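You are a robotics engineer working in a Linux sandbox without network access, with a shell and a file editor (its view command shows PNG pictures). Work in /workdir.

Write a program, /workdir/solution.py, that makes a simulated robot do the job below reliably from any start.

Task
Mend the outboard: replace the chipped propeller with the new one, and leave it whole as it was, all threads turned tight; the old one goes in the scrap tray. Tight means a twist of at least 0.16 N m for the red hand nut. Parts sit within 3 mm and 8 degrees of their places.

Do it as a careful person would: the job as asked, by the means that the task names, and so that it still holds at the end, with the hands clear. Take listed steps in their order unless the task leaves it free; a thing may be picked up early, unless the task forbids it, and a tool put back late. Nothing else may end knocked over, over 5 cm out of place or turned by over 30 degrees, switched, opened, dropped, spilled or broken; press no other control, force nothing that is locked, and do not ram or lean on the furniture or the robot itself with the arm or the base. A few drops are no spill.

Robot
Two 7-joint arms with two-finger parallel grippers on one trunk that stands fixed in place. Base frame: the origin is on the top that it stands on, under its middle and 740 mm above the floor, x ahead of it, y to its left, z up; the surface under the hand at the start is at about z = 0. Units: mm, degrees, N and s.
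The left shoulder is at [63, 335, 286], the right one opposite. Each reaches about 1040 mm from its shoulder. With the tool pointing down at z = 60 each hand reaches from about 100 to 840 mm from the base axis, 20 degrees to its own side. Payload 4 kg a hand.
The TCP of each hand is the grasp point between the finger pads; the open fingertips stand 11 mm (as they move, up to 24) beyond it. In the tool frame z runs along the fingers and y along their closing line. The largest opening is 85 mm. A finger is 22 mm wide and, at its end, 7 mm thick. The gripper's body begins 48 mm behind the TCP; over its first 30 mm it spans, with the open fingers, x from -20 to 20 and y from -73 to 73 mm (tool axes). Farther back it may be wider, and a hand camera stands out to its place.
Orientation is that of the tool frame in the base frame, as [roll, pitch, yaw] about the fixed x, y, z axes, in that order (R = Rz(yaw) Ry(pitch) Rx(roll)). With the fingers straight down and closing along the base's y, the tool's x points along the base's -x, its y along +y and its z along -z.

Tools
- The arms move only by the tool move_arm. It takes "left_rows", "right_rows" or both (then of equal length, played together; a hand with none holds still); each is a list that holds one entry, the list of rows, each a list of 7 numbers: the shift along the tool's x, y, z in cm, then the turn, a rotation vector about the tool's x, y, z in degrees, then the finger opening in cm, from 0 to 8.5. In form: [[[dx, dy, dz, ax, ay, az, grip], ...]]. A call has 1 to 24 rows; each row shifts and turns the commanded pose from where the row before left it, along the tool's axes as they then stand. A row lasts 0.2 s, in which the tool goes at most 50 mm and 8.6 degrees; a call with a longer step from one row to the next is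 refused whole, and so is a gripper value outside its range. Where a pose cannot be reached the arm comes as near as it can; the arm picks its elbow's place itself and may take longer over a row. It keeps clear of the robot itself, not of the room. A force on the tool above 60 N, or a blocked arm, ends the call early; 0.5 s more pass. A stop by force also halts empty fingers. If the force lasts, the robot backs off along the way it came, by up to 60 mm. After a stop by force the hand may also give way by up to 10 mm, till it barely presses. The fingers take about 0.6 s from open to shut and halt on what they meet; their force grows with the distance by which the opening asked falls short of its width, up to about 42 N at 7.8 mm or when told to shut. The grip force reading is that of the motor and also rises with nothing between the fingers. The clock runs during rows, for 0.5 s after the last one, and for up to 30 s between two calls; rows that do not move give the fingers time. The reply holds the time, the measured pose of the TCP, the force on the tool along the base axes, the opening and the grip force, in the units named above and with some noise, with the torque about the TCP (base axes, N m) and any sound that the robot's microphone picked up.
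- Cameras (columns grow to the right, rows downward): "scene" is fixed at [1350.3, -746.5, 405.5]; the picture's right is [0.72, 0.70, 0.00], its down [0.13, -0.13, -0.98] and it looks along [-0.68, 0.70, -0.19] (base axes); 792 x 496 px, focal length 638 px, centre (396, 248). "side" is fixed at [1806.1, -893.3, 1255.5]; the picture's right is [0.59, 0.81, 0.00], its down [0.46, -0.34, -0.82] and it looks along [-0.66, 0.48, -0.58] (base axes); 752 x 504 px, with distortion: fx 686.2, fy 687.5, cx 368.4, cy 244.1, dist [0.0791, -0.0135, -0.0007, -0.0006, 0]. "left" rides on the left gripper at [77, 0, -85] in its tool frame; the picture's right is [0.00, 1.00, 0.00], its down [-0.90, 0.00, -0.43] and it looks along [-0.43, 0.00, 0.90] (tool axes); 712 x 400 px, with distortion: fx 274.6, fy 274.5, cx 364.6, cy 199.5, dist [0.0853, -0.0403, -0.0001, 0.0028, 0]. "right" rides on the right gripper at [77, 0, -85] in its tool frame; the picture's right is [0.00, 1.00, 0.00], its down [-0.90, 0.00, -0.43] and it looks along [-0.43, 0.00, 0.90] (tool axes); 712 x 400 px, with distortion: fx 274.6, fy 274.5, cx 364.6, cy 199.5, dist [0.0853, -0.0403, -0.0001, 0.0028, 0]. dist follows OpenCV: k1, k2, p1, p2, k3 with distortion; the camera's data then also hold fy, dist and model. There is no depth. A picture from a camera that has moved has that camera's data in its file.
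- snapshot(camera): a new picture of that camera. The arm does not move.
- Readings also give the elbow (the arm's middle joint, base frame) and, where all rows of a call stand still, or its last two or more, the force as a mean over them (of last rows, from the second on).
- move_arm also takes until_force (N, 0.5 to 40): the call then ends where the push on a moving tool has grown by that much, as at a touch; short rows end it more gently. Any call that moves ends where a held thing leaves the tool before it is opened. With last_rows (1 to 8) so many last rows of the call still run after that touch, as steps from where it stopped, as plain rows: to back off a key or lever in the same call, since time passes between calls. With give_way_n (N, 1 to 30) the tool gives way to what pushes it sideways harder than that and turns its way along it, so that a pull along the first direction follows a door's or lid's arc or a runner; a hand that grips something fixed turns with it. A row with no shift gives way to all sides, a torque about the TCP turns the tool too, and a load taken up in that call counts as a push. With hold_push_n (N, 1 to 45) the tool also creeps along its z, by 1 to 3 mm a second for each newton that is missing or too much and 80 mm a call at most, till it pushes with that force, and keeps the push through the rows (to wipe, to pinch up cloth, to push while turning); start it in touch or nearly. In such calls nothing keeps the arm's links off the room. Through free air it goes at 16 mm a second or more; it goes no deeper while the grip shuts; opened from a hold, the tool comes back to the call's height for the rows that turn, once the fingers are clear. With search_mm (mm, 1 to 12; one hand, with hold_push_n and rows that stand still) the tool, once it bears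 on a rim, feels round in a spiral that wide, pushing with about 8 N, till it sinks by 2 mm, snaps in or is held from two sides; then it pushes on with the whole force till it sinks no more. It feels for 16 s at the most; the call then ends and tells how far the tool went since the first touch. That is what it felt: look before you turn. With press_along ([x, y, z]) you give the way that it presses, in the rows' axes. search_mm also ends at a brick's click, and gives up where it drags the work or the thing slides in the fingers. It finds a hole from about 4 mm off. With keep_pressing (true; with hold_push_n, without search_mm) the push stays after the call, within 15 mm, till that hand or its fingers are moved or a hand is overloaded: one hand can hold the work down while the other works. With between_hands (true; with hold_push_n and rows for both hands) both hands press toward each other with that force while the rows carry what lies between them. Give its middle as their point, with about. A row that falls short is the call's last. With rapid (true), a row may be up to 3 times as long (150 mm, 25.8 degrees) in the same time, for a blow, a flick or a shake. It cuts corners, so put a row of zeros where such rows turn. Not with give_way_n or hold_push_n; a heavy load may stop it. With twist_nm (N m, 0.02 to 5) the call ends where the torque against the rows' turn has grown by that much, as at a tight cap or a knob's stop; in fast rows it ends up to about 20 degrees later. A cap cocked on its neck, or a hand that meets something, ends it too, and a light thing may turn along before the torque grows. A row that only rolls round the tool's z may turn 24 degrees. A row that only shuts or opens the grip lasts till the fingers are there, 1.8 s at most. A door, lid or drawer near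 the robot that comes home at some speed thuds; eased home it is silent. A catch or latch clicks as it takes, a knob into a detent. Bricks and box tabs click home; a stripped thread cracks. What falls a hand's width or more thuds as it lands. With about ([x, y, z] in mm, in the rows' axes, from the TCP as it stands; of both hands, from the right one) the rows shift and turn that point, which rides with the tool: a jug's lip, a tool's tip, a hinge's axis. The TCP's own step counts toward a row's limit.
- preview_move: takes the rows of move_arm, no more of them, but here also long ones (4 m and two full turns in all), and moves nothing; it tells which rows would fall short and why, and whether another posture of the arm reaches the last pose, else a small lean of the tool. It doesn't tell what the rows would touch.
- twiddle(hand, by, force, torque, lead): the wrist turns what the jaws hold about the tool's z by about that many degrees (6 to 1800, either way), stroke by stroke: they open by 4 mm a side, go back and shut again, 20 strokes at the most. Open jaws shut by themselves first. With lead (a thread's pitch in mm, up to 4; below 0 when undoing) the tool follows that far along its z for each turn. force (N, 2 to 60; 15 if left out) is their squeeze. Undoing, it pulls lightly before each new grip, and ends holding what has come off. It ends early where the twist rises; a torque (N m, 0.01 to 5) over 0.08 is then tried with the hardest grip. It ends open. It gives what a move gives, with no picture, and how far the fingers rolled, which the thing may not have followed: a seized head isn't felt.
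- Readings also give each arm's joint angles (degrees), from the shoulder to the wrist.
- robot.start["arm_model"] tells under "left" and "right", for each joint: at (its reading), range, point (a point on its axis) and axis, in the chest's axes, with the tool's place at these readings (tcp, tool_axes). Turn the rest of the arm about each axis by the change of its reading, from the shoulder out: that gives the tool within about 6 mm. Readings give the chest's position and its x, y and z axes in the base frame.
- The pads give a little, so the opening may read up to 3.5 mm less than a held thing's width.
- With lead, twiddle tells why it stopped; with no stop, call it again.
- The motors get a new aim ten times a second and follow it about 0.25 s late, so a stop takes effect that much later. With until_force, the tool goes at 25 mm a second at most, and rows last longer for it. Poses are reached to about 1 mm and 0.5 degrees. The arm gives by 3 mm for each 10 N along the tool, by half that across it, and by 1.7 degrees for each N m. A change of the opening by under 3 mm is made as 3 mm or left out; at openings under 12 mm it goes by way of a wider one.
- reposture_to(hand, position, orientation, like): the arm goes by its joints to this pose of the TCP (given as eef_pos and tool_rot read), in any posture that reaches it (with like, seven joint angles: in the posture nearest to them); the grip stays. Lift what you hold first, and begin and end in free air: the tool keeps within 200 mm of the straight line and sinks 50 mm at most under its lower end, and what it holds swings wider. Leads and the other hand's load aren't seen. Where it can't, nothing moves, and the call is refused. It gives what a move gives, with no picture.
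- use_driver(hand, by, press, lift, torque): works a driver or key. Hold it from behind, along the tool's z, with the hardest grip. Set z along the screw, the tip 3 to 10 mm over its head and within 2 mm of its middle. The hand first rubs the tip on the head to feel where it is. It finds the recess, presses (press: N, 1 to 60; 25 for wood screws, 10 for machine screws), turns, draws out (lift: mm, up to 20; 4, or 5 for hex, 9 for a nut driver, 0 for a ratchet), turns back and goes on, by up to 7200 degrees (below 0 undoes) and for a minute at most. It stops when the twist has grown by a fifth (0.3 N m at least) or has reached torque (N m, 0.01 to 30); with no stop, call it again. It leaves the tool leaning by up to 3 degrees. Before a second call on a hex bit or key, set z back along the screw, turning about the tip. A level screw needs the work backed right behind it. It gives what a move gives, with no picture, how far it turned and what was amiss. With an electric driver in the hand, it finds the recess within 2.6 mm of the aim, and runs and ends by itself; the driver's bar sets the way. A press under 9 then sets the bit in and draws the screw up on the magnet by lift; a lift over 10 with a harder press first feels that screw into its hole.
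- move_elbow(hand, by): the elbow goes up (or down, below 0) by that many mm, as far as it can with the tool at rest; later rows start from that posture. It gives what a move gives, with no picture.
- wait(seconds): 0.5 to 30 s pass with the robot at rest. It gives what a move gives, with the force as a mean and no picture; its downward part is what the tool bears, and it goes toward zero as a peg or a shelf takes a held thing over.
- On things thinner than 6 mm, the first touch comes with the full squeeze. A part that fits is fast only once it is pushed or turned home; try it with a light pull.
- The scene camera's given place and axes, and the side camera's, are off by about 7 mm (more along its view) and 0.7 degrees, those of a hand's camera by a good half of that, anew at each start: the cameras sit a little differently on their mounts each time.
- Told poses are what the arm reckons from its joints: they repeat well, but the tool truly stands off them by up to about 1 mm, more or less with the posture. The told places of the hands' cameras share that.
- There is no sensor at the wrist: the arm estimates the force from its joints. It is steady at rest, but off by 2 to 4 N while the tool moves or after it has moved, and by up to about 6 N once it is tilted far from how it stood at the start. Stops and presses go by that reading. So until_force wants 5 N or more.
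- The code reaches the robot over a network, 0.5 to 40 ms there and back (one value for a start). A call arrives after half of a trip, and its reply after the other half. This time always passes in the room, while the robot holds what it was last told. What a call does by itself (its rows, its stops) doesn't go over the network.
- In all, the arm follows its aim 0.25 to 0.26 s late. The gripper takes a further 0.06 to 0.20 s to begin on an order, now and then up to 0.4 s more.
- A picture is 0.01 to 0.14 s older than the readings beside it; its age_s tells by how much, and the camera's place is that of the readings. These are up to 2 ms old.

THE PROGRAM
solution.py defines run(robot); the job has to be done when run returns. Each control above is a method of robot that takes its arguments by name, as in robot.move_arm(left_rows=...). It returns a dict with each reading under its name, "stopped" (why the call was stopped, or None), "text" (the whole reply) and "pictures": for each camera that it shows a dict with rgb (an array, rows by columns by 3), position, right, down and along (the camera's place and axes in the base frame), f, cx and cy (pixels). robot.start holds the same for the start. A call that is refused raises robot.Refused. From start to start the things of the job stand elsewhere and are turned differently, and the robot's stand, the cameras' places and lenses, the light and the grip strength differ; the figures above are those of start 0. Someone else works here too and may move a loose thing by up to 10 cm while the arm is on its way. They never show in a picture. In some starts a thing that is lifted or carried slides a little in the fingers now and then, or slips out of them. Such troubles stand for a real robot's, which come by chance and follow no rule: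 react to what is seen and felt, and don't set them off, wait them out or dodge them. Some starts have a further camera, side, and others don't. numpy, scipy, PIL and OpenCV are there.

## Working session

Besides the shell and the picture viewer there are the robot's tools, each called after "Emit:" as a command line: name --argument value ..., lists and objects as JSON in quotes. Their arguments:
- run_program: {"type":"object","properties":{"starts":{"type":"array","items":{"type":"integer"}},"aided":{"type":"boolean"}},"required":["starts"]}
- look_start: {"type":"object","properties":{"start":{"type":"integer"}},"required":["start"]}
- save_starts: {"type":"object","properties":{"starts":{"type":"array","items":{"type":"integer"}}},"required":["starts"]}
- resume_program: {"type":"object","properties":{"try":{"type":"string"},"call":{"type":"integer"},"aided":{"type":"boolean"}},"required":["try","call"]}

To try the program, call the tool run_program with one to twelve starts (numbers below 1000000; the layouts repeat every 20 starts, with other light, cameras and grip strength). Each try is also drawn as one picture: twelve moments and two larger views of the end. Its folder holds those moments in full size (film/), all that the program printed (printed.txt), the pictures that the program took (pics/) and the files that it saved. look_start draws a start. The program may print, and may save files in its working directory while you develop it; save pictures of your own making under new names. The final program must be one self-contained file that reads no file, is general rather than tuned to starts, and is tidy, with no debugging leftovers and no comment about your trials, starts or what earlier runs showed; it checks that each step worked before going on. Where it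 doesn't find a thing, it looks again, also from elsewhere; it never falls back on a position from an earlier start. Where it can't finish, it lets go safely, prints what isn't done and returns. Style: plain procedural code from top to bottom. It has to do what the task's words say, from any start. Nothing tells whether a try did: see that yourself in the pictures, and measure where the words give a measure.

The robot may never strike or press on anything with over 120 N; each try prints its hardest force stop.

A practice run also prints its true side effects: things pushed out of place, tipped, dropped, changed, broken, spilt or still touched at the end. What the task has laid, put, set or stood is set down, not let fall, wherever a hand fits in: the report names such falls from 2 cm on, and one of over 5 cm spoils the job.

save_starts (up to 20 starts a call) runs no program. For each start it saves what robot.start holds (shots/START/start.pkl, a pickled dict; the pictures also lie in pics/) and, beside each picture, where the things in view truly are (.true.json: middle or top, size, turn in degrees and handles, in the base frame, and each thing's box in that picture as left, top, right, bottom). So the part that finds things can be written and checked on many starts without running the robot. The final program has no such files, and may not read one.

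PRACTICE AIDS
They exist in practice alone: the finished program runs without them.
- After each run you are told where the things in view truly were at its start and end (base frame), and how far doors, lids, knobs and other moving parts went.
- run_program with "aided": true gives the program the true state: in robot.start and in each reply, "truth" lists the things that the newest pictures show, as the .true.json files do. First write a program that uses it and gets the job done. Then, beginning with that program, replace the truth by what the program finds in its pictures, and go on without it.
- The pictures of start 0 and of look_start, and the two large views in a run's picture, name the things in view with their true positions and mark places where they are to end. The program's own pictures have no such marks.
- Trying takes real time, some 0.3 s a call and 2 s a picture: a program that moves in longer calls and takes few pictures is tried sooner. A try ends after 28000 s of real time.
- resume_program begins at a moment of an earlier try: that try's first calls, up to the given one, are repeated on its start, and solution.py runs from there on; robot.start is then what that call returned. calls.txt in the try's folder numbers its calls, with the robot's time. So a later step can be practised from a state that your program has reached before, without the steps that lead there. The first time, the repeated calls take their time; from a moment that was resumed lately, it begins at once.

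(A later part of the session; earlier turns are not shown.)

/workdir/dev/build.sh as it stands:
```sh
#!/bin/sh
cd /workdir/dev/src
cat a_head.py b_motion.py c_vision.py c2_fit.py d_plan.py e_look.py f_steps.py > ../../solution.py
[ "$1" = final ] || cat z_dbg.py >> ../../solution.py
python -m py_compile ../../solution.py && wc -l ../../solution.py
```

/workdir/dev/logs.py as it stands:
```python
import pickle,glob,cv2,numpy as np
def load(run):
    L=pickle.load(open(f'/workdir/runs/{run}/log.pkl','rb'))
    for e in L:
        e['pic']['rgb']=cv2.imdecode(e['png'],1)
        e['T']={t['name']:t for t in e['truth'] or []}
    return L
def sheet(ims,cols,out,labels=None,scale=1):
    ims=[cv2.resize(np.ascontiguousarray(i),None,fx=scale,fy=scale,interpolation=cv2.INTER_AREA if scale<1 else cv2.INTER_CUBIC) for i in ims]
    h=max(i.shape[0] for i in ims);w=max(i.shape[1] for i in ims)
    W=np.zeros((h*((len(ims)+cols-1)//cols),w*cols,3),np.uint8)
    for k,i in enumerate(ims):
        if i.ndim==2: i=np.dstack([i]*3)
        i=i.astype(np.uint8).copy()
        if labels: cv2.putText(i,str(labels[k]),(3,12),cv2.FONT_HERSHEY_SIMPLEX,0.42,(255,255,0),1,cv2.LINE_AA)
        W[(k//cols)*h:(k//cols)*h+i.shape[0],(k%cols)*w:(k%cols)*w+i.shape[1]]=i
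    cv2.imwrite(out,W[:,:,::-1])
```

```bash
cd /workdir; cat dev/src/c_vision.py dev/src/c2_fit.py
```

```text
# ---------------------------------------------------------------- seeing

def lens(pic):
    matrix = np.array([[pic['f'], 0, pic['cx']], [0, pic.get('fy', pic['f']), pic['cy']], [0, 0, 1.0]])
    return matrix, np.array(pic.get('dist', np.zeros(5)), float)


def project(pic, points):
    """Pixels of points in the base frame; what lies behind or far beside the camera falls off the picture."""
    matrix, (k1, k2, p1, p2, k3) = lens(pic)
    q = (np.asarray(points, float) - pic['position']) @ pic['axes'].T
    depth = np.maximum(q[..., 2], 1e-3)
    x, y = q[..., 0] / depth, q[..., 1] / depth
    r2 = np.minimum(x * x + y * y, 2.6)
    k = 1 + r2 * (k1 + r2 * (k2 + r2 * k3))
    u = x * k + 2 * p1 * x * y + p2 * (r2 + 2 * x * x)
    v = y * k + p1 * (r2 + 2 * y * y) + 2 * p2 * x * y
    uv = np.stack([u * matrix[0, 0] + matrix[0, 2], v * matrix[1, 1] + matrix[1, 2]], -1)
    return np.where(r2[..., None] < 2.6, uv - 0.5, -1e4)


def on_level(pic, pixels, z):
    """Where the rays through these pixels meet the level z."""
    flat = cv2.undistortPoints(np.reshape(pixels, (-1, 1, 2)).astype(float) + 0.5, *lens(pic))[:, 0]
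    rays = np.c_[flat, np.ones(len(flat))] @ pic['axes']
    return pic['position'] + rays * (z - pic['position'][2]) / np.minimum(rays[:, 2:], -1e-3)


def sample(image, uv):
    """Values of an image at pixels of any shape; zero off the picture."""
    out = [ndimage.map_coordinates(layer, [uv[..., 1], uv[..., 0]], order=1, output=np.float32)
           for layer in np.moveaxis(np.atleast_3d(image), 2, 0)]
    return out[0] if image.ndim == 2 else np.stack(out, -1)


def develop(raw):
    """A picture with its colours balanced on the blue top, and masks of the colours that matter."""
    pic = dict(raw, position=np.array(raw['position'], float),
               axes=np.array([raw['right'], raw['down'], raw['along']], float))
    rgb = cv2.GaussianBlur(raw['rgb'].astype(np.float32), (0, 0), 0.7) + 1
    r, g, b = np.moveaxis(rgb, 2, 0)
    bluish = (b > 1.18 * r) & (g > 1.12 * r) & (b > 0.95 * g) & (b > 50)
    if bluish.sum() > 2000:
        rgb *= TOP_COLOUR / np.median(rgb[bluish], axis=0)
    r, g, b = np.moveaxis(rgb, 2, 0)
    warmth = (g - b) / np.maximum(r - b, 1)
    grey = (b < 1.27 * r) & (r < 1.3 * b)
    masks = {'top': (b > 1.27 * r) & (g > 1.16 * r) & (b < 1.33 * g) & (b > 45),
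             'tray': (r > 1.5 * g) & (r > 2 * b) & (r > 115) & (warmth > 0.16) & (warmth < 0.48),
             'wood': (r > 1.4 * b) & (warmth > 0.48) & (warmth < 1.2) & (r > 30),
             'nut': (r > 1.7 * g) & (r > 55) & (warmth < 0.13),
             'cap': (rgb.max(axis=2) < 56) & (abs(r - b) < 14),
             'ring': grey & (g > 62), 'new': grey & (g > 85), 'old': grey & (g > 38)}
    masks['spacer'] = masks['wood'] & (r > 60)
    pic.update({name: mask.astype(np.float32) for name, mask in masks.items()}, tone=np.log(rgb + 20))
    return pic


def blobs(mask, least):
    """The pixels (column, row) of each connected patch of a mask."""
    labels, _ = ndimage.label(mask)
    found = []
    for index, window in enumerate(ndimage.find_objects(labels), 1):
        rows, columns = np.nonzero(labels[window] == index)
        if len(rows) >= least:
            found.append(np.c_[columns + window[1].start, rows + window[0].start])
    return found


def ground_view(pic, name, z):
    """A mask of the picture laid onto the map's cells at the level z."""
    return sample(pic[name], project(pic, np.dstack([GRID, np.full(GRID.shape[:2], z)])))


def cell(xy):
    index = np.rint((np.asarray(xy)[..., :2] - GRID[0, 0]) / CELL).astype(int)
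    return tuple(np.moveaxis(np.clip(index, 0, np.array(GRID.shape[:2]) - 1), -1, 0))


def in_frame(origin, yaw):
    """The map's cells in a frame at `origin`, turned by `yaw`."""
    return (GRID - origin[:2]) @ spin('z', yaw)[:2, :2]


def carve(pic):
    """Lowers the height map wherever the picture shows the bare top behind."""
    clear = cv2.erode(pic['top'], np.ones((3, 3), np.uint8))
    for z in np.arange(0, TALLEST, 15.0):
        open_cells = S['heights'] > z
        points = np.c_[GRID[open_cells], np.full(open_cells.sum(), z)]
        S['heights'][open_cells] = np.where(sample(clear, project(pic, points)) > 0.9, z, S['heights'][open_cells])


def table_outline():
    """The cells of the top: all within the outline of its largest bare patch."""
    bare = ndimage.binary_opening(S['heights'] == 0, iterations=2)
    cells = np.vstack([b for b in blobs(bare, 200)] or [np.zeros((1, 2), int)])
    return cv2.fillConvexPoly(np.zeros(bare.shape, np.uint8), cv2.convexHull(cells.astype(np.int32)), 1) > 0


def find_stack(pics):
    """Where the red nut on the shaft is, as most pictures agree."""
    level = SEAT['nut'] + 8
    seen = []
    for index, pic in enumerate(pics):
        for patch in blobs(cv2.dilate(pic['nut'], np.ones((3, 3), np.uint8)), 25):
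            points = on_level(pic, patch, level)
            middle = points.mean(axis=0)
            width = np.ptp(patch, axis=0).max() * np.linalg.norm(middle - pic['position']) / pic['f']
            if 22 < width < 85 and S['heights'][cell(middle)] > 0 and S['table'][cell(middle)]:
                seen.append((index, middle[:2]))
    best = []
    for _, xy in seen:
        group = {index: other for index, other in seen if np.linalg.norm(other - xy) < 28}
        if len(group) > len(best):
            best = list(group.values())
    return np.median(best, axis=0) if len(best) >= 2 else None


def find_stand_yaw(pics):
    """The turn of the stand's wooden board about the shaft."""
    wood = sum(ground_view(pic, 'wood', BOARD_TOP) - ground_view(pic, 'top', BOARD_TOP) for pic in pics)
    scores = []
    for yaw in range(360):
        x, y = np.moveaxis(in_frame(S['shaft'], yaw), 2, 0)
        inside = np.minimum(STAND[0][0] - abs(x), np.minimum(y - STAND[0][1], STAND[0][2] - y))
        scores.append((np.clip(inside / CELL + 0.5, 0, 1) * wood).sum())
    return float(np.argmax(ndimage.gaussian_filter1d(scores, 1.5, mode='wrap')))


def find_tray(pics, earlier=None):
    """Middle and turn of the orange tray; where the pictures leave it open, as near to `earlier` as they allow."""
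    levels = (TRAY_FLOOR, TRAY_RIM)
    orange = sum(np.minimum(*(ground_view(pic, 'tray', z) for z in levels)) for pic in pics) * S['table']
    bare = sum(np.maximum(*(ground_view(pic, 'top', z) for z in levels)) for pic in pics)
    evidence = ((orange - bare) / np.maximum(orange + bare, 1)).astype(np.float32)

    def square(offsets, yaw):
        return np.clip((TRAY_HALF - abs(offsets @ spin('z', yaw)[:2, :2]).max(axis=2)) / CELL + 0.5, 0, 1)

    def pull(xy, yaw):
        if earlier is None:
            return 0
        return 0.15 * np.linalg.norm(xy - earlier[0], axis=-1) + 0.3 * abs(wrap(yaw - earlier[1], 90))

    best, offsets = (60, None), np.moveaxis(np.mgrid[-20:21, -20:21], 0, 2) * CELL
    for yaw in range(0, 90, 3):
        kernel = square(offsets, yaw).astype(np.float32)
        score = cv2.filter2D(evidence, -1, kernel, borderType=cv2.BORDER_CONSTANT) - pull(GRID, yaw)
        if score.max() > best[0]:
            best = (score.max(), np.r_[GRID.reshape(-1, 2)[score.argmax()], yaw])
    if best[1] is None:
        return None
    fine = optimize.minimize(lambda q: pull(q[:2], q[2]) - (square(GRID - q[:2], q[2]) * evidence).sum(), best[1],
                             method='Nelder-Mead',
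                             options={'initial_simplex': best[1] + np.diag([5, 5, 2, 0])[:, :3], 'xatol': 0.5}).x
    return fine[:2], fine[2]


def circle(radius, z, count=36):
    turns = np.linspace(0, 2 * np.pi, count, endpoint=False)
    return np.c_[radius * np.cos(turns), radius * np.sin(turns), np.full(count, z)]


def outline(pic, points):
    """The convex outline of some points in the picture, as evenly spaced pixels."""
    corners = cv2.convexHull(project(pic, points).astype(np.float32))[:, 0]
    corners = np.vstack([corners, corners[:1]])
    run = np.r_[0, np.cumsum(np.linalg.norm(np.diff(corners, axis=0), axis=1))]
    return np.stack([np.interp(np.linspace(0, run[-1], 60, endpoint=False), run, c) for c in corners.T], 1)


def shape(pic, name, centre, axes):
    """The closed curves along which a part shows edges: its outline first, then the circles on its upper face."""
    base = centre - axes[:, 2] * HEIGHT[name] / 2
    body = np.vstack([circle(r, z) for r, z in PROFILE[name]])
    faces = [circle(r, HEIGHT[name] * ((pic['position'] - centre) @ axes[:, 2] > 0)) for r in MARKS[name]]
    return [outline(pic, base + body @ axes.T)] + [project(pic, base + face @ axes.T) for face in faces]


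def best_shift(pic, name, curves, reach):
    """The shift in pixels that lays a part's curves best on edges round its colour, and how well they then match."""
    def patch(image, uv):
        return cv2.getRectSubPix(image, (2 * reach + 1, 2 * reach + 1), tuple(map(float, uv)))

    def contrast(uv, step):
        return (np.square(patch(pic['tone'], uv + step) - patch(pic['tone'], uv - step)).sum(axis=2) + 1e-4) ** 0.25

    edges = []
    for curve in curves:
        tangents = np.roll(curve, -1, 0) - np.roll(curve, 1, 0)
        for uv, along in zip(curve, tangents / (np.linalg.norm(tangents, axis=1)[:, None] + 1e-9)):
            edges.append(contrast(uv, np.array([along[1], -along[0]])) - contrast(uv, along))
    face = curves[1] if len(curves) > 1 and name != 'nut' else curves[0]
    colour = np.mean([patch(pic[name], uv) for uv in 0.75 * face[::2] + 0.25 * face.mean(axis=0)], axis=0)
    match = np.mean(edges, axis=0) * np.clip(2 * colour - 0.5, 0, 1)
    v, u = np.add(np.unravel_index(match[1:-1, 1:-1].argmax(), (2 * reach - 1,) * 2), 1)
    fine = [np.clip((c - a) / (2 * (2 * b - a - c) + 1e-6), -1, 1)
            for a, b, c in (match[v, u - 1:u + 2], match[v - 1:v + 2, u])]
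    return np.array([u, v]) + fine - reach, match[v, u]


def in_view(pic, point, margin=12):
    rows, columns = pic['top'].shape
    u, v = project(pic, point)
    return margin < u < columns - margin and margin < v < rows - margin


def fit(pic, name, centre, within, axes=np.eye(3), deep=0):
    """Moves a part's middle to where it matches the picture best, and tells how well that is.

    It keeps its level, unless `deep` lets it go that far along the line of sight as well."""
    def shifted(middle, reach):
        if not in_view(pic, middle):
            return middle, 0.0
        shift, match = best_shift(pic, name, shape(pic, name, middle, axes), reach)
        return on_level(pic, project(pic, middle) + shift, middle[2])[0], match

    distance = np.linalg.norm(centre - pic['position'])
    centre = shifted(centre, int(within * pic['f'] / distance) + 2)[0]
    sight = (centre - pic['position']) / distance
    trials = [shifted(centre + depth * sight, 3 + deep) for depth in range(-deep, deep + 1)]
    return max(trials, key=lambda trial: trial[1])


def blades(yaw):
    """Points all over a propeller's three blades, from its middle."""
    along, across, _ = np.vstack([circle(size, 0, 18) for size in (0.3, 0.6, 0.8, 0.95)]).T
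    chord = 27.5 * across - 3.4 * along
    blade = np.c_[51 + 34 * along, 0.949 * chord, 0.316 * chord - 7]
    blade = blade[np.linalg.norm(blade[:, :2], axis=1) > 32]
    return np.vstack([blade @ spin('z', yaw - 93 + turn).T for turn in (0, 120, 240)])


def blade_yaw(pic, name, centre):
    """A propeller's turn, and how clearly its blades show."""
    evidence = pic[name] - pic['top']
    cover = np.array([sample(evidence, project(pic, centre + blades(yaw))).mean() for yaw in range(120)])
    cover = ndimage.gaussian_filter1d(cover, 3, mode='wrap')
    return float(cover.argmax()), np.ptp(cover) * (cover.max() > 0.4)


def floor_at(xy):
    """The level of what a loose part would lie on there."""
    return max(TRAY_FLOOR * (tray_depth()[cell(xy)] > 0), BOARD_TOP * (stand_heights()[cell(xy)] > 0))


def locate(pic, name, near, reach):
    """Where a part stands upright within reach of a point, or None if the picture does not show it there."""
    best, steps = (0.27, None), np.arange(-(reach // 50), reach // 50 + 1) * 50
    for xy in [near[:2] + (dx, dy) for dx in steps for dy in steps if math.hypot(dx, dy) <= reach + 25]:
        centre, match = fit(pic, name, above(xy, floor_at(xy) + HEIGHT[name] / 2), min(reach, 32))
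        if match > 0.15:
            start = on_level(pic, project(pic, centre), floor_at(centre) + HEIGHT[name] / 2)[0]
            centre, match = fit(pic, name, start, 4)
        if match > best[0]:
            yaw, clearness = blade_yaw(pic, name, centre) if name in PROPELLERS else (None, 1)
            if clearness > 0.3:
                best = (match, {'at': centre, 'yaw': yaw, 'match': match})
    return best[1]


def propeller_guesses(pics, name):
    """The places on the top that look most like a propeller of this colour, the likeliest first."""
    own, bare = (sum(ground_view(pic, mask, 20) for pic in pics) for mask in (name, 'top'))
    evidence = ((own - bare) / np.maximum(own + bare, 1) * S['table']).astype(np.float32)
    offsets = np.moveaxis(np.mgrid[-11:12, -11:12], 0, 2) * CELL
    away = np.linalg.norm(offsets, axis=2)
    scores = []
    for yaw in range(0, 120, 15):
        body = (np.linalg.norm(offsets[:, :, None] - blades(yaw)[:, :2], axis=3).min(axis=2) < 5) | (away < 34)
        around = ~body & (away < 110)
        scores.append(cv2.filter2D(evidence, -1, (body / body.sum() - around / around.sum()).astype(np.float32)))
    score = np.max(scores, axis=0) * (distance_to(S['shaft']) > 110)
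    peaks = (score == ndimage.maximum_filter(score, size=13)) & (score > 0.5)
    return [xy for _, xy in sorted(zip(-score[peaks], GRID[peaks].tolist()))]


def remount(position, axes, error):
    """A camera's place and axes, put right by the error of its mount: three shifts and three turns."""
    return position + error[:3] @ axes, Rotation.from_rotvec(error[3:], degrees=True).as_matrix() @ axes


def solve_mount(views, z):
    """The error of the hand camera's mount and the place of a thing at the level z that was seen in these views."""
    def misfit(unknown):
        terms = [unknown[:3] / 3, unknown[3:6] / 0.4]
        for position, axes, seen in views:
            position, axes = remount(position, axes, unknown[:6])
            miss = axes @ (above(unknown[6:], z) - position) - seen
            sight = seen / np.linalg.norm(seen)
            terms += [np.cross(miss, sight) / 0.3, [miss @ sight / 3]]
        return np.concatenate(terms)

    position, axes, seen = views[-1]
    best = optimize.least_squares(misfit, np.r_[np.zeros(6), (position + seen @ axes)[:2]], loss='soft_l1').x
    return best[:6], best[6:]
```

```bash
cd /workdir; cat dev/src/d_plan.py dev/src/e_look.py
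```

```text
# ---------------------------------------------------------------- keeping clear

def stand_heights():
    x, y = np.moveaxis(in_frame(S['shaft'], S['stand_yaw']), 2, 0)
    return np.max([top * ((abs(x) < half) & (y > start) & (y < end)) for half, start, end, top in STAND], axis=0)


def tray_depth():
    """How far each cell lies inside the tray's rim."""
    return TRAY_HALF - abs(in_frame(*S['tray'])).max(axis=2)


def distance_to(xy):
    return np.linalg.norm(GRID - np.asarray(xy)[:2], axis=2)


def obstacles(without=None):
    """The height of everything on the top as it now stands, leaving out one part."""
    depth = tray_depth()
    layers = [S['heights'] * S['table'], stand_heights(), TRAY_RIM * (abs(depth) < 8),
              SHAFT_TOP * (distance_to(S['shaft']) < 9)]
    for name, place in S['places'].items():
        if name != without and place is not None:
            away = distance_to(place['at'])
            layers.append((place['at'][2] + HEIGHT[name] / 2) * (away < min(RADIUS[name], 24) + 2))
            layers.append((place['at'][2] + 8) * (away < RADIUS[name]))
    return np.max(layers, axis=0)


def hand_points(gap):
    """Points on the outside of the hand, in the tool's frame."""
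    tip, half = fingertip(gap), gap / 2
    finger = [(half + 2, tip), (half + 8, tip), (half + 13, -8), (half + 26, -32), (half + 31, -50)]
    points = [(x, side * y, z) for x in (-11, 11) for side in (-1, 1) for y, z in finger]
    points += [(x, y, -48) for x in (-20, 20) for y in (-20, 20)]
    points += [(*(46 * bearing(a)), z) for a in range(0, 360, 45) for z in (-85, -140, -200)]
    points += [(x, y, z) for x in (55, 78, 100) for y in (-22, 22) for z in (-68, -110)]
    return np.array(points, float)


def room_map(heights):
    """For each level, how far each cell is from anything that stands higher."""
    return np.array([np.minimum(ndimage.distance_transform_edt(heights <= z) * CELL, 200)
                     for z in np.arange(0, SHAFT_TOP + 80, CELL)])


def clearance(room, point, heading, tilt, gap):
    points = point + hand_points(gap) @ tool_axes(heading, tilt).T
    where = np.c_[np.maximum(points[:, 2] - 3, 0), points[:, :2] - GRID[0, 0]] / CELL
    return ndimage.map_coordinates(room, where.T, order=1, mode='nearest').min()


def grip_point(name, at, heading, tilt=0.0):
    """Where the TCP is when the jaws hold an upright part whose middle is at `at`."""
    lean = 11 * math.sin(math.radians(tilt))
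    level = at[2] - HEIGHT[name] / 2 + TIP[name] + abs(lean) * (0.5 if name in PROPELLERS else 1)
    tips = above(at[:2] + 0.8 * lean * bearing(heading), level)
    return tips - fingertip(WIDTH[name]) * tool_axes(heading, tilt)[:, 2]


def hang(heading):
    """From the TCP to the middle of the held part, with the hand at this heading."""
    return spin('z', heading) @ S['hang']


def way_to(goal, heading, tilt, margin):
    """Stops that lead up, round the shoulder over everything on the way, and down to the goal."""
    start, (heading0, tilt0) = pose()[0], attitude()
    if np.linalg.norm((goal - start)[:2]) < 10 and abs(heading - heading0) < 5 and abs(tilt - tilt0) < 5:
        return [(goal, heading, tilt)]
    hub, held = SHOULDER[S['hand']][:2], S['held']
    heights = ndimage.maximum_filter(obstacles(held), size=5)
    ends = np.array([(np.linalg.norm(p[:2] - hub), azimuth(p), p[2], *stance)
                     for p, stance in ((start, (heading0, tilt0)), (goal, (heading, tilt)))])
    way = np.linspace(*ends, 2 + int(np.linalg.norm((goal - start)[:2]) // 15))
    needs = []
    for reach, swing, _, *stance in way:
        points = hand_points(WIDTH[held] if held else S['grip'][S['hand']]) @ tool_axes(*stance).T
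        if held:
            underside = np.vstack([circle(share * RADIUS[held], -HEIGHT[held] / 2, 12) for share in (0, 0.5, 1)])
            points = np.vstack([points, underside + hang(stance[0]) - SLIDE * UP])
        needs.append(np.max(heights[cell(hub + reach * bearing(swing) + points[:, :2])] - points[:, 2]) + margin)
    stops = []
    for index in [*range(0, len(way) - 1, 5), len(way) - 1]:
        reach, swing, level, *stance = way[index]
        point = above(hub + reach * bearing(swing), max(level, *needs[max(index - 5, 0):]))
        while point[2] > level + 5 and not arm_plan(point, *stance, S['hand']) and reach > 400:
            point[2] -= 5
        stops.append((point, *stance))
    return stops + [(goal, heading, tilt)]


def travel(goal, heading, tilt=0.0):
    """Takes the hand to a pose in free air; where that fails it tries again higher up, then in a fresh posture."""
    for attempt in range(3):
        raise_elbow()
        stopped = play(route(way_to(goal, heading, tilt, 12 + 40 * attempt), 40))
        check_hold()
        if not stopped and 3 < np.linalg.norm(pose()[0] - goal) < 30:
            raise_elbow()
            stopped = move(goal, heading, tilt)
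        if not stopped and np.linalg.norm(pose()[0] - goal) < 8 and abs(attitude()[0] - heading) < 5:
            return
        move(above(pose()[0], max(pose()[0][2] + 30, 360 * attempt)))
        if attempt:
            clear = above(SHOULDER[S['hand']][:2] + 420 * bearing(azimuth(goal)), 400)
            swing_to(clear, azimuth(goal), attitude()[1])
    raise Stuck('the hand did not get through to %s' % np.round(goal))


def check_hold():
    if S['held'] and (reading('finger_gap') < 8 or 'left the tool' in (S['last']['stopped'] or '')):
        raise Lost()


# ---------------------------------------------------------------- looking round

def look():
    """A picture from the camera of the hand in use, with what its own fingers and their load hide marked."""
    hand = S['hand']
    pic = develop(S['robot'].snapshot(camera=hand)['pictures'][hand])
    pic['position'], pic['axes'] = remount(pic['position'], pic['axes'], S['mount'][hand])
    p, axes = pose()
    fingers = hand_points(reading('finger_gap'))[:20]
    pic['hidden'] = np.zeros_like(pic['top'])
    for side in (-1, 1):
        corners = project(pic, p + fingers[side * fingers[:, 1] > 0] @ axes.T).astype(np.int32)
        cv2.fillConvexPoly(pic['hidden'], cv2.convexHull(corners[corners[:, 0] > -5000]), 1)
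    for name in ('cap', 'ring', 'old', 'new'):
        pic[name] *= 1 - pic['hidden']
    if S['held']:
        load = shape(pic, S['held'], p + hang(attitude()[0]), np.eye(3))[0]
        cv2.fillConvexPoly(pic['hidden'], load.astype(np.int32), 1)
    return pic


def rest_pose():
    return np.array([300.0, 380.0 * SIDE[S['hand']], 480.0]), 90.0 * SIDE[S['hand']]


def withdraw():
    """Takes the empty hand up and out of the way."""
    goal, heading = rest_pose()
    move(above(pose()[0], max(pose()[0][2], 300)))
    travel(goal, heading)


def use(hand):
    if hand != S['hand']:
        withdraw()
        S['hand'] = hand


def survey():
    """Maps the top from above and finds the outboard, the tray and the likely places of the new propeller."""
    pics = [develop(S['robot'].start['pictures'][hand]) for hand in SIDE]
    for S['hand'] in SIDE:
        swing_to(*rest_pose())
        pics.append(look())
    for x, y in ((480, 200), (300, 120), (540, 400)):
        for S['hand'] in SIDE:
            move(np.array([x, y * SIDE[S['hand']], 440.0]))
            pics.append(look())
            move(*rest_pose())
        for pic in pics:
            carve(pic)
        S['table'] = table_outline()
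        S['shaft'], S['tray'] = find_stack(pics), find_tray(pics)
        if S['shaft'] is not None and S['tray'] and propeller_guesses(pics, 'new'):
            return pics
    raise Stuck('the outboard, the tray and the new propeller were not all seen')


def choose_hand(places):
    """The hand whose shoulder lies at the most comfortable distance from these places."""
    return min(SIDE, key=lambda hand: sum((np.linalg.norm(xy - SHOULDER[hand][:2]) - 430) ** 2 for xy in places))


def calibrate():
    """Looks at the cap from all round, which tells where the shaft is and how the hand's camera sits."""
    hand, side, level = S['hand'], SIDE[S['hand']], SEAT['cap'] + HEIGHT['cap'] / 2
    swing, views, pics = azimuth(S['shaft']), [], []
    move(above((pose()[0][:2] + S['shaft']) / 2, 400), swing + 90 * side)
    for z, turn in ((290, 90), (290, 0), (290, -90), (245, -90), (245, 90)):
        if z < 290 and len(views) < 2:
            raise Stuck('the cap on the shaft was not made out')
        raise_elbow()
        if pics:
            play(roll_rows(attitude()[0] - swing - turn * side))
        settle(above(S['shaft'], z), swing + turn * side, within=1.5)
        pics.append(look())
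        centre, match = fit(pics[-1], 'cap', above(S['shaft'], level), 12 if views else 30, deep=8)
        if match > 0.27:
            told = remount(pics[-1]['position'], pics[-1]['axes'], -S['mount'][hand])
            views.append((*told, pics[-1]['axes'] @ (centre - pics[-1]['position'])))
            S['mount'][hand], S['shaft'] = solve_mount(views, level)
    return pics[:3]


def on_shaft(name, lift=0.0):
    return {'at': above(S['shaft'], SEAT[name] + HEIGHT[name] / 2 + lift), 'yaw': S['stand_yaw'], 'mounted': True}


def get_bearings():
    """Finds everything that the job needs, and keeps in the map only what else stands on the top."""
    pics = survey()
    S['hand'] = S['worker'] = choose_hand([S['shaft'], propeller_guesses(pics, 'new')[0]])
    for pic in calibrate():
        carve(pic)
        pics.append(pic)
    S['stand_yaw'] = find_stand_yaw(pics)
    S['work'] = azimuth(S['shaft']) + wrap(S['stand_yaw'] + 15 - azimuth(S['shaft']), 30)
    S['places'] = {name: on_shaft(name) for name in ('cap', 'nut', 'ring', 'spacer', 'old')}
    S['heights'][(tray_depth() > -35) | ndimage.binary_dilation(stand_heights() > 0, iterations=2)] = 0
    S['heights'][distance_to(S['shaft']) < 100] = 0
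    for xy in propeller_guesses(pics, 'new')[:3]:
        if look_for('new', np.array(xy), 250):
            S['heights'][distance_to(xy) < 105] = 0
            return
    raise Stuck('the new propeller was not found')


def look_for(name, near, level):
    """Looks from several sides at the top round a point; notes the part's place and tells if it was found."""
    hub = SHOULDER[S['hand']][:2]
    over = hub + np.clip(np.linalg.norm(near[:2] - hub), 260, 600) * bearing(azimuth(near))
    S['grip'][S['hand']] = 85
    for turn in (0, 80, -80):
        room = room_map(obstacles())
        heading = azimuth(over) + turn
        z = next((z for z in range(level, 360, 20) if clearance(room, above(over, z), heading, 0, 85) > 30), 360)
        travel(above(over, z), heading)
        found = locate(look(), name, near, 130)
        if found:
            S['places'][name] = found
            return True
    return False


def find(name, near):
    """Searches for a part that is not where it was expected."""
    S['places'][name] = None
    if not look_for(name, near, 180):
        raise Stuck('the %s was not found again' % TITLE[name])
```

```bash
cd /workdir; cat dev/src/f_steps.py; cat dev/src/z_dbg.py; cat dev/chk.py
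```

```text
# ---------------------------------------------------------------- taking and setting down

def opening(name):
    return WIDTH[name] + 24


def grips(name, place, tilt, hand, room):
    """The headings from which a hand reaches a part on the top, each with the room that it has there."""
    swing = azimuth(place['at'], hand)
    first = swing if place['yaw'] is None else swing + wrap(place['yaw'] + 15 - swing, 30)
    for turn in (0, 30, -30, 60, -60, 90, -90):
        point = grip_point(name, place['at'], first + turn, tilt)
        if all(arm_plan(point + rise * UP, first + turn, tilt, hand) for rise in (0, HOVER + 40)):
            yield first + turn, clearance(room, point, first + turn, tilt, opening(name))


def choose_grip(name, tilt):
    """Hand, heading and tilt with which to take a part, the working hand at the wanted tilt if there is room."""
    room = room_map(obstacles(name))
    hands = sorted(SIDE, key=lambda hand: hand != S['worker'])
    for needed in (16, 8, 2):
        for hand in hands:
            for lean in (tilt, 0, -15, 20, 35, 50):
                for heading, free in grips(name, S['places'][name], lean, hand, room):
                    if free > needed:
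                        return hand, heading, lean
    raise Stuck('no hand gets at the %s' % TITLE[name])


def approach(name, heading, tilt):
    """Brings the open jaws round a part, looking on the way; tells whether it was still there."""
    place = S['places'][name]
    S['grip'][S['hand']] = opening(name)
    hover = grip_point(name, place['at'], heading, tilt) + HOVER * UP
    travel(hover, heading, tilt)
    for rise in (HOVER, 0):
        seen = locate(look(), name, place['at'], 14 if rise else 7)
        if not seen:
            move(hover)
            find(name, place['at'])
            return False
        place['at'] = seen['at']
        if rise and name in PROPELLERS:
            place['yaw'] = seen['yaw']
            heading += wrap(place['yaw'] + 15 - heading, 30)
        point = grip_point(name, place['at'], heading, tilt)
        settle(point + rise * UP, heading, tilt, within=0.5 + rise / HOVER)
        if rise and move(point, heading, tilt, step=10, until_force=10) and pose()[0][2] > point[2] + 3:
            move(hover)
            return False
    return True


def shut_on(name):
    """Grips a part, and notes how it hangs in the hand."""
    place, heading = S['places'][name], attitude()[0]
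    S['hang'] = spin('z', -heading) @ (place['at'] - pose()[0]) * (1, 0, 1)
    S['twist'] = -15 if place['yaw'] is None else place['yaw'] - heading
    jaws(0)
    S['held'] = name
    if abs(reading('finger_gap') - WIDTH[name]) > 6:
        raise Lost()


def note_sag():
    """Reads from a picture how far the held part has slid down in the upright fingers."""
    pic, heading = look(), attitude()[0]
    expected = pose()[0] + hang(heading)
    centre, match = fit(pic, S['held'], expected - 2 * UP, 9, deep=7)
    if match > 0.14:
        sight, ahead = centre - pic['position'], above(bearing(heading), 0)
        level = pic['position'][2] + sight[2] * ((expected - pic['position']) @ ahead) / (sight @ ahead)
        S['hang'][2] += np.clip(level - expected[2], -14, 8) * (abs(level - expected[2]) > 1.5)


def take(name, tilt=0.0):
    """Leaves a part in the working hand, clear of what it lay on; one that lies awkwardly is moved first."""
    for _ in range(8):
        if S['places'][name].get('mounted'):
            use(S['worker'])
            return take_off(name, tilt)
        hand, heading, lean = choose_grip(name, tilt)
        use(hand)
        if approach(name, heading, lean):
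            shut_on(name)
            move(pose()[0] + 30 * UP)
            check_hold()
            if (hand, lean) == (S['worker'], tilt):
                return None
            park(name)
    raise Stuck('the %s could not be taken' % TITLE[name])


def lower(z):
    """Goes straight down, slowly at the last, till the load rests; tells how far above the level z that is."""
    for level, step in ((z + 3, 4), (z - 4, 1.2)):
        for _ in range(4):
            before = pose()[0][2]
            stopped = before > level + 0.5 and move(above(pose()[0], level), step=step, until_force=6)
            check_hold()
            if not stopped:
                break
            if pose()[0][2] > before - 1 or pose()[0][2] < z + 1.5:
                return pose()[0][2] - z
    return pose()[0][2] - z


def release(name, place):
    jaws(opening(name))
    S['held'], S['places'][name] = None, place
    move(pose()[0] + HOVER * UP)


def parking_spot(name, tilt):
    """A free place on the top near the outboard that the hand in use and the working hand both reach."""
    room = room_map(obstacles(name))
    inland = ndimage.distance_transform_edt(S['table']) * CELL
    score = (2 * np.minimum(room[0], RADIUS[name] + 55) + np.minimum(room[7], 140) + np.minimum(inland, 220)
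             - 0.6 * distance_to(S['shaft']))
    reach = distance_to(SHOULDER[S['worker']])
    usable = (inland > 60) & (tray_depth() < 0) & (GRID[..., 0] > 150) & (reach > 290) & (reach < 650)
    for needed in (30, 12):
        free = usable & (room[0] > RADIUS[name] + needed + 8)
        for xy in GRID[free][np.argsort(-score[free])]:
            place = {'at': above(xy, HEIGHT[name] / 2), 'yaw': None}
            for heading, space in grips(name, place, tilt, S['hand'], room):
                if space > needed:
                    return place, heading
    raise Stuck('there is no room to set the %s down' % TITLE[name])


def park(name):
    """Sets the held part down on a bare spot of the top."""
    tilt = round(attitude()[1] / 5) * 5
    for _ in range(6):
        place, heading = parking_spot(name, tilt)
        point = place['at'] - hang(heading)
        travel(point + 110 * UP, heading, tilt)
        pic = look()
        spot = project(pic, above(place['at'], 0) + np.vstack([circle(r, 0) for r in (8, 16, 24, 32)]))
        if name in PROPELLERS or sample(np.maximum(pic['top'], pic['hidden']), spot).mean() > 0.8:
            move(point + 20 * UP)
            check_hold()
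            if lower(point[2]) < SLIDE + 4:
                place['yaw'] = heading + S['twist']
                return release(name, place)
            move(point + 110 * UP)
        S['heights'][distance_to(place['at']) < 45] = 60
    raise Stuck('no bare spot was found for the %s' % TITLE[name])


# ---------------------------------------------------------------- working on the shaft

def reach_shaft(name, heading, tilt=0.0):
    """Brings the open jaws round the uppermost part on the shaft."""
    point = grip_point(name, S['places'][name]['at'], heading, tilt)
    S['grip'][S['hand']] = opening(name)
    for _ in range(3):
        travel(above(point, max(point[2] + HOVER, SHAFT_TOP + 40)), heading, tilt)
        if not move(point, heading, tilt, step=10, until_force=10) or pose()[0][2] < point[2] + 3:
            return settle(point, heading, tilt)
    raise Stuck('the fingers do not get round the %s' % TITLE[name])


def pull_cap():
    level = pose()[0][2]
    for force in (25, 35, 45):
        play([row()] * 5, hold_push_n=force, press_along=(pose()[1].T @ UP).tolist())
        check_hold()
        if pose()[0][2] > level + 20 and abs(reading('contact_force')[2]) < 10:
            return
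    raise Stuck('the cap does not come off')


def unscrew():
    """Turns the nut back half a turn at a time, till a light pull lifts it."""
    place, start = S['places']['nut'], S['work'] - 90
    reach_shaft('nut', start)
    for _ in range(24):
        jaws(0)
        play([row((0, 0, -PITCH / 16), (0, 0, -22.5))] * 8)
        place['at'][2] = min(place['at'][2] + PITCH / 2, on_shaft('nut', THREAD)['at'][2])
        if place['at'][2] > on_shaft('nut', THREAD - 1)['at'][2]:
            if not move(pose()[0] + 8 * UP, step=2, until_force=8):
                place['loose'] = True
                place['at'][2] += 8
                return
        jaws(WIDTH['nut'] + 14)
        play(roll_rows(180))
        settle(grip_point('nut', place['at'], start), start, within=1)
    raise Stuck('the nut does not come off')


def over_shaft(name, heading):
    """Where the TCP is when the held part hangs clear above the shaft's end."""
    return above(S['shaft'], SHAFT_TOP + SLIDE + 8 + HEIGHT[name] / 2) - hang(heading)


def take_off(name, tilt):
    """Lifts the uppermost part off the shaft."""
    if name == 'nut' and not S['places'][name].get('loose'):
        unscrew()
    else:
        reach_shaft(name, S['work'], tilt)
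    shut_on(name)
    if name == 'cap':
        pull_cap()
    clear = over_shaft(name, attitude()[0])[2]
    if pose()[0][2] < clear:
        move(above(pose()[0], clear), step=15)
    check_hold()


def thread_on(name):
    """Lowers the held part over the shaft till it rests on what is below it."""
    heading = S['work'] + wrap(S['stand_yaw'] - S['twist'] - S['work'], 120 if name in PROPELLERS else 30)
    place = on_shaft(name, THREAD if name == 'nut' else 0)
    travel(over_shaft(name, heading), heading)
    for _ in range(3):
        note_sag()
        settle(over_shaft(name, heading), heading)
        for feel in range(3):
            if feel:
                play([row()] * 3, hold_push_n=7, search_mm=4)
                check_hold()
            if lower(place['at'][2] - S['hang'][2]) < 6:
                return dict(place, loose=True)
        move(above(pose()[0], over_shaft(name, heading)[2]), step=15)
        check_hold()
    park(name)
    return None


def tighten():
    """Screws the nut down half a turn at a time; tells whether it came tight at the end of its thread."""
    place, start = S['places']['nut'], S['work'] + 90
    for stroke in range(20):
        jaws(WIDTH['nut'] + 14)
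        play(roll_rows(attitude()[0] - start))
        settle(grip_point('nut', place['at'], start), start, within=1)
        idle = reading('wrist_torque')[2]
        jaws(0)
        count = 8 if stroke < 10 else 24
        stopped = play([row((0, 0, PITCH / 2 / count), (0, 0, 180 / count))] * count, twist_nm=0.35)
        place['at'][2] = max(place['at'][2] - PITCH / 2, on_shaft('nut')['at'][2])
        for _ in range(12 if stopped else 0):
            if reading('wrist_torque')[2] - idle > 0.48:
                place['loose'] = False
                return stroke >= 9
            play([row(turn=(0, 0, 2))])
    return False


def press_cap():
    """Presses on the cap's tip with the shut fingers; tells whether it snapped home."""
    jaws(0)
    tip = above(S['shaft'], SEAT['cap'] + HEIGHT['cap'] + fingertip(0))
    settle(tip + 12 * UP, S['work'])
    S['heard'] = []
    lower(tip[2])
    for _ in range(16):
        if any('snap' in sound for sound in S['heard']) or reading('contact_force')[2] > 50:
            break
        play([row((0, 0, 1))] * 2)
    play([row((0, 0, -20))] * 2)
    return any('snap' in sound for sound in S['heard'])


def sits_on_shaft(name):
    """Whether the picture from above shows the part at its own level on the shaft."""
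    S['grip'][S['hand']] = 85
    for turn in (0, 60):
        travel(above(S['shaft'], SEAT[name] + HEIGHT[name] + 70), S['work'] + turn)
        centre, match = fit(look(), name, on_shaft(name)['at'], 8)
        if match > 0.12 and np.linalg.norm(centre[:2] - S['shaft']) < 3:
            return True
    return False


# ---------------------------------------------------------------- the steps of the job

def set_aside(name):
    far = np.linalg.norm(S['shaft'] - SHOULDER[S['worker']][:2]) > 500
    take(name, 40.0 if name == 'cap' and far and S['places'][name].get('mounted') else 0.0)
    park(name)
    return True


def scrap(name):
    """Sets the chipped propeller down in the middle of the tray."""
    def stance():
        middle = above(S['tray'][0], TRAY_FLOOR + HEIGHT[name] / 2)
        return middle, azimuth(middle, S['worker'])

    middle, heading = stance()
    tilt = next((tilt for tilt in range(0, 60, 5)
                 if arm_plan(grip_point(name, middle + 50 * UP, heading, tilt), heading, tilt, S['worker'])), 60)
    take(name, tilt)
    for _ in range(4):
        S['tray'] = find_tray([look()], S['tray']) or S['tray']
        middle, heading = stance()
        point = middle - hang(heading)
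        if np.linalg.norm((pose()[0] - point)[:2]) < 25:
            move(above(point, pose()[0][2]), heading)
            if lower(point[2]) < SLIDE + 2:
                release(name, {'at': middle, 'yaw': heading + S['twist']})
                return True
        travel(point + 42 * UP, heading, tilt)
    park(name)
    return False


def mount(name):
    take(name)
    place = thread_on(name)
    if place is None:
        return False
    S['held'], S['places'][name] = None, place
    fast = tighten() if name == 'nut' else True
    release(name, place)
    if name == 'cap':
        fast = press_cap()
    return fast and sits_on_shaft(name)


def align(name):
    """Turns the propeller on the shaft till its blades stand as the old one's did; tells if they already did."""
    S['grip'][S['hand']] = 85
    travel(above(S['shaft'], SHAFT_TOP + 40), S['work'])
    place = S['places'][name]
    yaw, clearness = blade_yaw(look(), name, place['at'])
    error = wrap(yaw - S['stand_yaw'], 120)
    if abs(error) < 3.5 or clearness < 0.3:
        return True
    heading = S['work'] + wrap(error, 30)
    reach_shaft(name, heading)
    jaws(0)
    play(roll_rows(error, 5))
    release(name, place)
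    return False


def recover(name):
    """Finds a part again that has left the fingers."""
    S['held'] = None
    near = pose()[0]
    jaws(opening(name))
    move(near + HOVER * UP)
    if np.linalg.norm(near[:2] - S['shaft']) < 60:
        place = on_shaft(name, THREAD if name == 'nut' else 0)
        travel(above(S['shaft'], SEAT[name] + HEIGHT[name] + 70), S['work'])
        centre, match = fit(look(), name, place['at'], 8)
        if match > 0.15 and np.linalg.norm(centre[:2] - S['shaft']) < 4:
            S['places'][name] = dict(place, loose=True)
            return
    find(name, near)


def carry_out(step, name):
    for _ in range(6):
        try:
            if step(name):
                return
        except Lost:
            recover(name)
    raise Stuck('it failed again and again')


def let_go(refused):
    """Sets down whatever the hand still holds and takes the hand clear."""
    try:
        if S['held']:
            park(S['held'])
        jaws(85)
        withdraw()
    except (Stuck, Lost, refused) as trouble:
        print('The hand could not be taken clear:', trouble)


def run(robot):
    S.clear()
    S.update(robot=robot, last=robot.start, hand='right', held=None, heard=[], places={},
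             grip={hand: 85.0 for hand in SIDE}, mount={hand: np.zeros(6) for hand in SIDE},
             heights=np.full(GRID.shape[:2], TALLEST))
    to_do = ([('take off the', set_aside, name) for name in ('cap', 'nut', 'ring', 'spacer')]
             + [('scrap the', scrap, 'old')]
             + [('put on the', mount, name) for name in ('new', 'spacer', 'ring')]
             + [('align the', align, 'new'), ('screw on the', mount, 'nut'), ('press on the', mount, 'cap')])
    try:
        get_bearings()
        while to_do:
            carry_out(*to_do[0][1:])
            to_do.pop(0)
        print('The outboard is mended.')
    except (Stuck, robot.Refused) as trouble:
        print('Stopped:', trouble)
        print('Not done:', '; '.join('%s %s' % (words, TITLE[name]) for words, _, name in to_do))
    let_go(robot.Refused)


import pickle,builtins,sys,traceback
OUT=open('log.txt','w'); LOG=[]; TRUTH={}; DEPTH=[0]
NAMES={'cap':'black cone cap','nut':'red hand nut','ring':'zinc anode ring','spacer':'brass spacer','old':'chipped propeller','new':'new propeller','tray':'scrap tray'}
def say(*a): builtins.print(*a,file=OUT,flush=True)
def print(*a): say('PRINT',*a); builtins.print(*a)
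def brief(x):
    if isinstance(x,dict): return 'pic' if 'tone' in x else '{'+' '.join(f'{k}={brief(v)}' for k,v in x.items())+'}'
    if isinstance(x,np.ndarray): return str(x.astype(float).round(1).tolist()) if x.size<7 else 'arr'
    if isinstance(x,(list,tuple)): return '('+' '.join(brief(v) for v in x[:7])+')'
    if isinstance(x,(float,np.floating)): return '%.2f'%x
    return getattr(x,'__name__',str(x))
def state():
    r=S['last'];h=S['hand']
    return f"{h[0]} {r[h+'_eef_pos']} {[round(a) for a in attitude()]} F{r[h+'_contact_force']} Tz{r[h+'_wrist_torque'][2]} gap{r[h+'_finger_gap']} j{[round(x) for x in r[h+'_joint angles']]}".replace(', ',',')
def note(r):
    for x in r.get('truth') or []: TRUTH[x['name']]=x
def tstr(n):
    t=TRUTH.get(NAMES.get(n))
    if not t or 'centre' not in t: return ''
    return f"T{t['handles'][0][:2]+t['centre'][2:] if n in PROPELLERS else t['centre']} y{t['yaw']} t{t['tilt']}".replace(', ',',')
def trace(fn,enter):
    f=globals()[fn]
    def g(*a,**k):
        n=next((x for x in a if isinstance(x,str) and x in NAMES),None) or S.get('held'); pad=' '*DEPTH[0]
        if enter: say(f"{S['last']['time_s']:6.1f} {pad}> {fn}{brief(a)}")
        DEPTH[0]+=1; r='EXC'
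        try: r=f(*a,**k); return r
        except Exception as e: r='EXC '+type(e).__name__+' '+str(e); raise
        finally:
            DEPTH[0]-=1; say(f"{S['last']['time_s']:6.1f} {pad}< {fn}{brief(a)} = {brief(r)} | {state() if fn not in QUIET else ''} {tstr(n)}")
    g.__name__=fn; globals()[fn]=g
QUIET=('blade_yaw','locate','solve_mount','find_stack','find_tray','find_stand_yaw','choose_grip','parking_spot','fit')
for fn in 'set_aside scrap mount recover find align'.split(): trace(fn,True)
for fn in ('travel approach shut_on lower release park reach_shaft pull_cap unscrew take_off thread_on tighten press_cap sits_on_shaft swing_to calibrate look_for'.split()+list(QUIET[:-1])): trace(fn,False)
_fit=fit
def fit(pic,name,*a,**k):
    r=_fit(pic,name,*a,**k)
    if sys._getframe(1).f_code.co_name in('calibrate','thread_on','sits_on_shaft','recover','note_sag'): say('        fit',name,brief(r),tstr(name))
    return r
class Spy:
    def __init__(s,r): s.r=r; s.start=r.start; s.Refused=r.Refused; s.n=0
    def __getattr__(s,name):
        def call(**k):
            r=getattr(s.r,name)(**k); note(r); s.n+=1
            if name=='snapshot':
                h=S['hand']; cam=k['camera']; pic=r['pictures'][cam]; f=sys._getframe(2)
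                LOG.append(dict(tag=f.f_code.co_name+' '+str(f.f_locals.get('name','')),t=S['last']['time_s'],cam=cam,pic={k:v for k,v in pic.items() if k!='rgb'},png=cv2.imencode('.png',pic['rgb'])[1],truth=r.get('truth'),pos=S['last'][h+'_eef_pos'],rot=S['last'][h+'_tool_rot'],gap=S['last'][h+'_finger_gap'],mount=S['mount'][h],held=S['held']))
            else:
                e=[l for l in r['text'].split('\n') if not l.startswith(('stopped in row','left_','right_','chest','time','right joints','left joints'))]
                o={a:b for a,b in k.items() if 'rows' not in a and a!='like'}
                if e or r['stopped'] and 'changed by as much' not in r['stopped'] or name=='move_elbow' or 'hold_push_n' in k or (S.get('held') and VERBOSE):
                    old=S['last']; S['last']=r; say(f"{r['time_s']:6.1f}      call{s.n} {name} {o} STOP:{(r['stopped'] or '')[:90]} {e} {state()} {tstr(S.get('held'))}"); S['last']=old
            return r
        return call
VERBOSE=False
_run=run
def run(robot):
    note(robot.start)
    try: _run(Spy(robot))
    except Exception: say(traceback.format_exc()); raise
    finally: pickle.dump(LOG,open('log.pkl','wb')); pickle.dump({k:v for k,v in S.items() if k not in('robot','last')},open('state.pkl','wb'))
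import sys,glob,re; sys.path.insert(0,'/workdir/dev')
from logs import *
N={'new':('new propeller',144),'spacer':('brass spacer',176),'ring':('zinc anode ring',187.5),'nut':('red hand nut',201),'cap':('black cone cap',225)}
for r in sorted(glob.glob(f'/workdir/runs/{sys.argv[1]}*_start*'),key=lambda r:(r.split('/')[-1][:3],int(r.split('start')[1]))):
    log=open(r+'/log.txt').read()
    ev=[l[:7].strip()+' '+' '.join(l[7:].split())[:60] for l in log.split('\n') if re.search(r'> recover|> find\(|EXC Stuck|PRINT (?!The outb)|Traceback|(mount|scrap|align)\(\w+\) = False|swing_to.*\d{3}\.\d\d',l)]
    ev=[e for k,e in enumerate(ev) if 'EXC Stuck' not in e]
    print(r.split('/')[-1],'OK' if 'is mended' in log else 'FAIL','search',log.count("'search_mm'"),'|',' ; '.join(ev))
```

```bash
cd /workdir; sh dev/build.sh; ls runs | tail -15; cat dev/v1.py dev/tv.py dev/logs.py; nproc; df -h /workdir | tail -1
```

```text
1203 ../../solution.py
018_start2
019_start2
019_start4
020_start2
021_start2
022_start0
022_start20
022_start21
022_start23
022_start25
022_start26
022_start27
022_start28
022_start29
022_start33
import sys; sys.path.insert(0,'dev')
from logs import *
L=load(sys.argv[1]); tags=sys.argv[2].split(',')
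E=[e for e in L if any(e['tag'].startswith(t) or e['tag'].endswith(t) for t in tags)]
print([e['tag'] for e in E])
sheet([e['pic']['rgb'] for e in E],int(sys.argv[3]),'dev/m.png',[e['tag'] for e in E],float(sys.argv[4]))
import sys,glob,time; sys.path.insert(0,'dev')
from logs import *
exec(''.join(open(f'dev/src/{n}.py').read() for n in('a_head','b_motion','c_vision','c2_fit','d_plan')))
np.set_printoptions(precision=1,suppress=True,linewidth=200)
NAMES={'cap':'black cone cap','nut':'red hand nut','ring':'zinc anode ring','spacer':'brass spacer','old':'chipped propeller','new':'new propeller'}
def dev(e,err=None):
    p=develop(e['pic'])
    if err is not None: p['position'],p['axes']=remount(p['position'],p['axes'],err)
    return p
def tc(T,n):
    t=T[NAMES[n]]; c=np.array(t['centre'],float)
    if n in('new','old'): c[:2]=t['handles'][0][:2]
    return c
import pickle,glob,cv2,numpy as np
def load(run):
    L=pickle.load(open(f'/workdir/runs/{run}/log.pkl','rb'))
    for e in L:
        e['pic']['rgb']=cv2.imdecode(e['png'],1)
        e['T']={t['name']:t for t in e['truth'] or []}
    return L
def sheet(ims,cols,out,labels=None,scale=1):
    ims=[cv2.resize(np.ascontiguousarray(i),None,fx=scale,fy=scale,interpolation=cv2.INTER_AREA if scale<1 else cv2.INTER_CUBIC) for i in ims]
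    h=max(i.shape[0] for i in ims);w=max(i.shape[1] for i in ims)
    W=np.zeros((h*((len(ims)+cols-1)//cols),w*cols,3),np.uint8)
    for k,i in enumerate(ims):
        if i.ndim==2: i=np.dstack([i]*3)
        i=i.astype(np.uint8).copy()
        if labels: cv2.putText(i,str(labels[k]),(3,12),cv2.FONT_HERSHEY_SIMPLEX,0.42,(255,255,0),1,cv2.LINE_AA)
        W[(k//cols)*h:(k//cols)*h+i.shape[0],(k%cols)*w:(k%cols)*w+i.shape[1]]=i
    cv2.imwrite(out,W[:,:,::-1])
2
/dev/vda        252G  2.7G   79G   4% /
```

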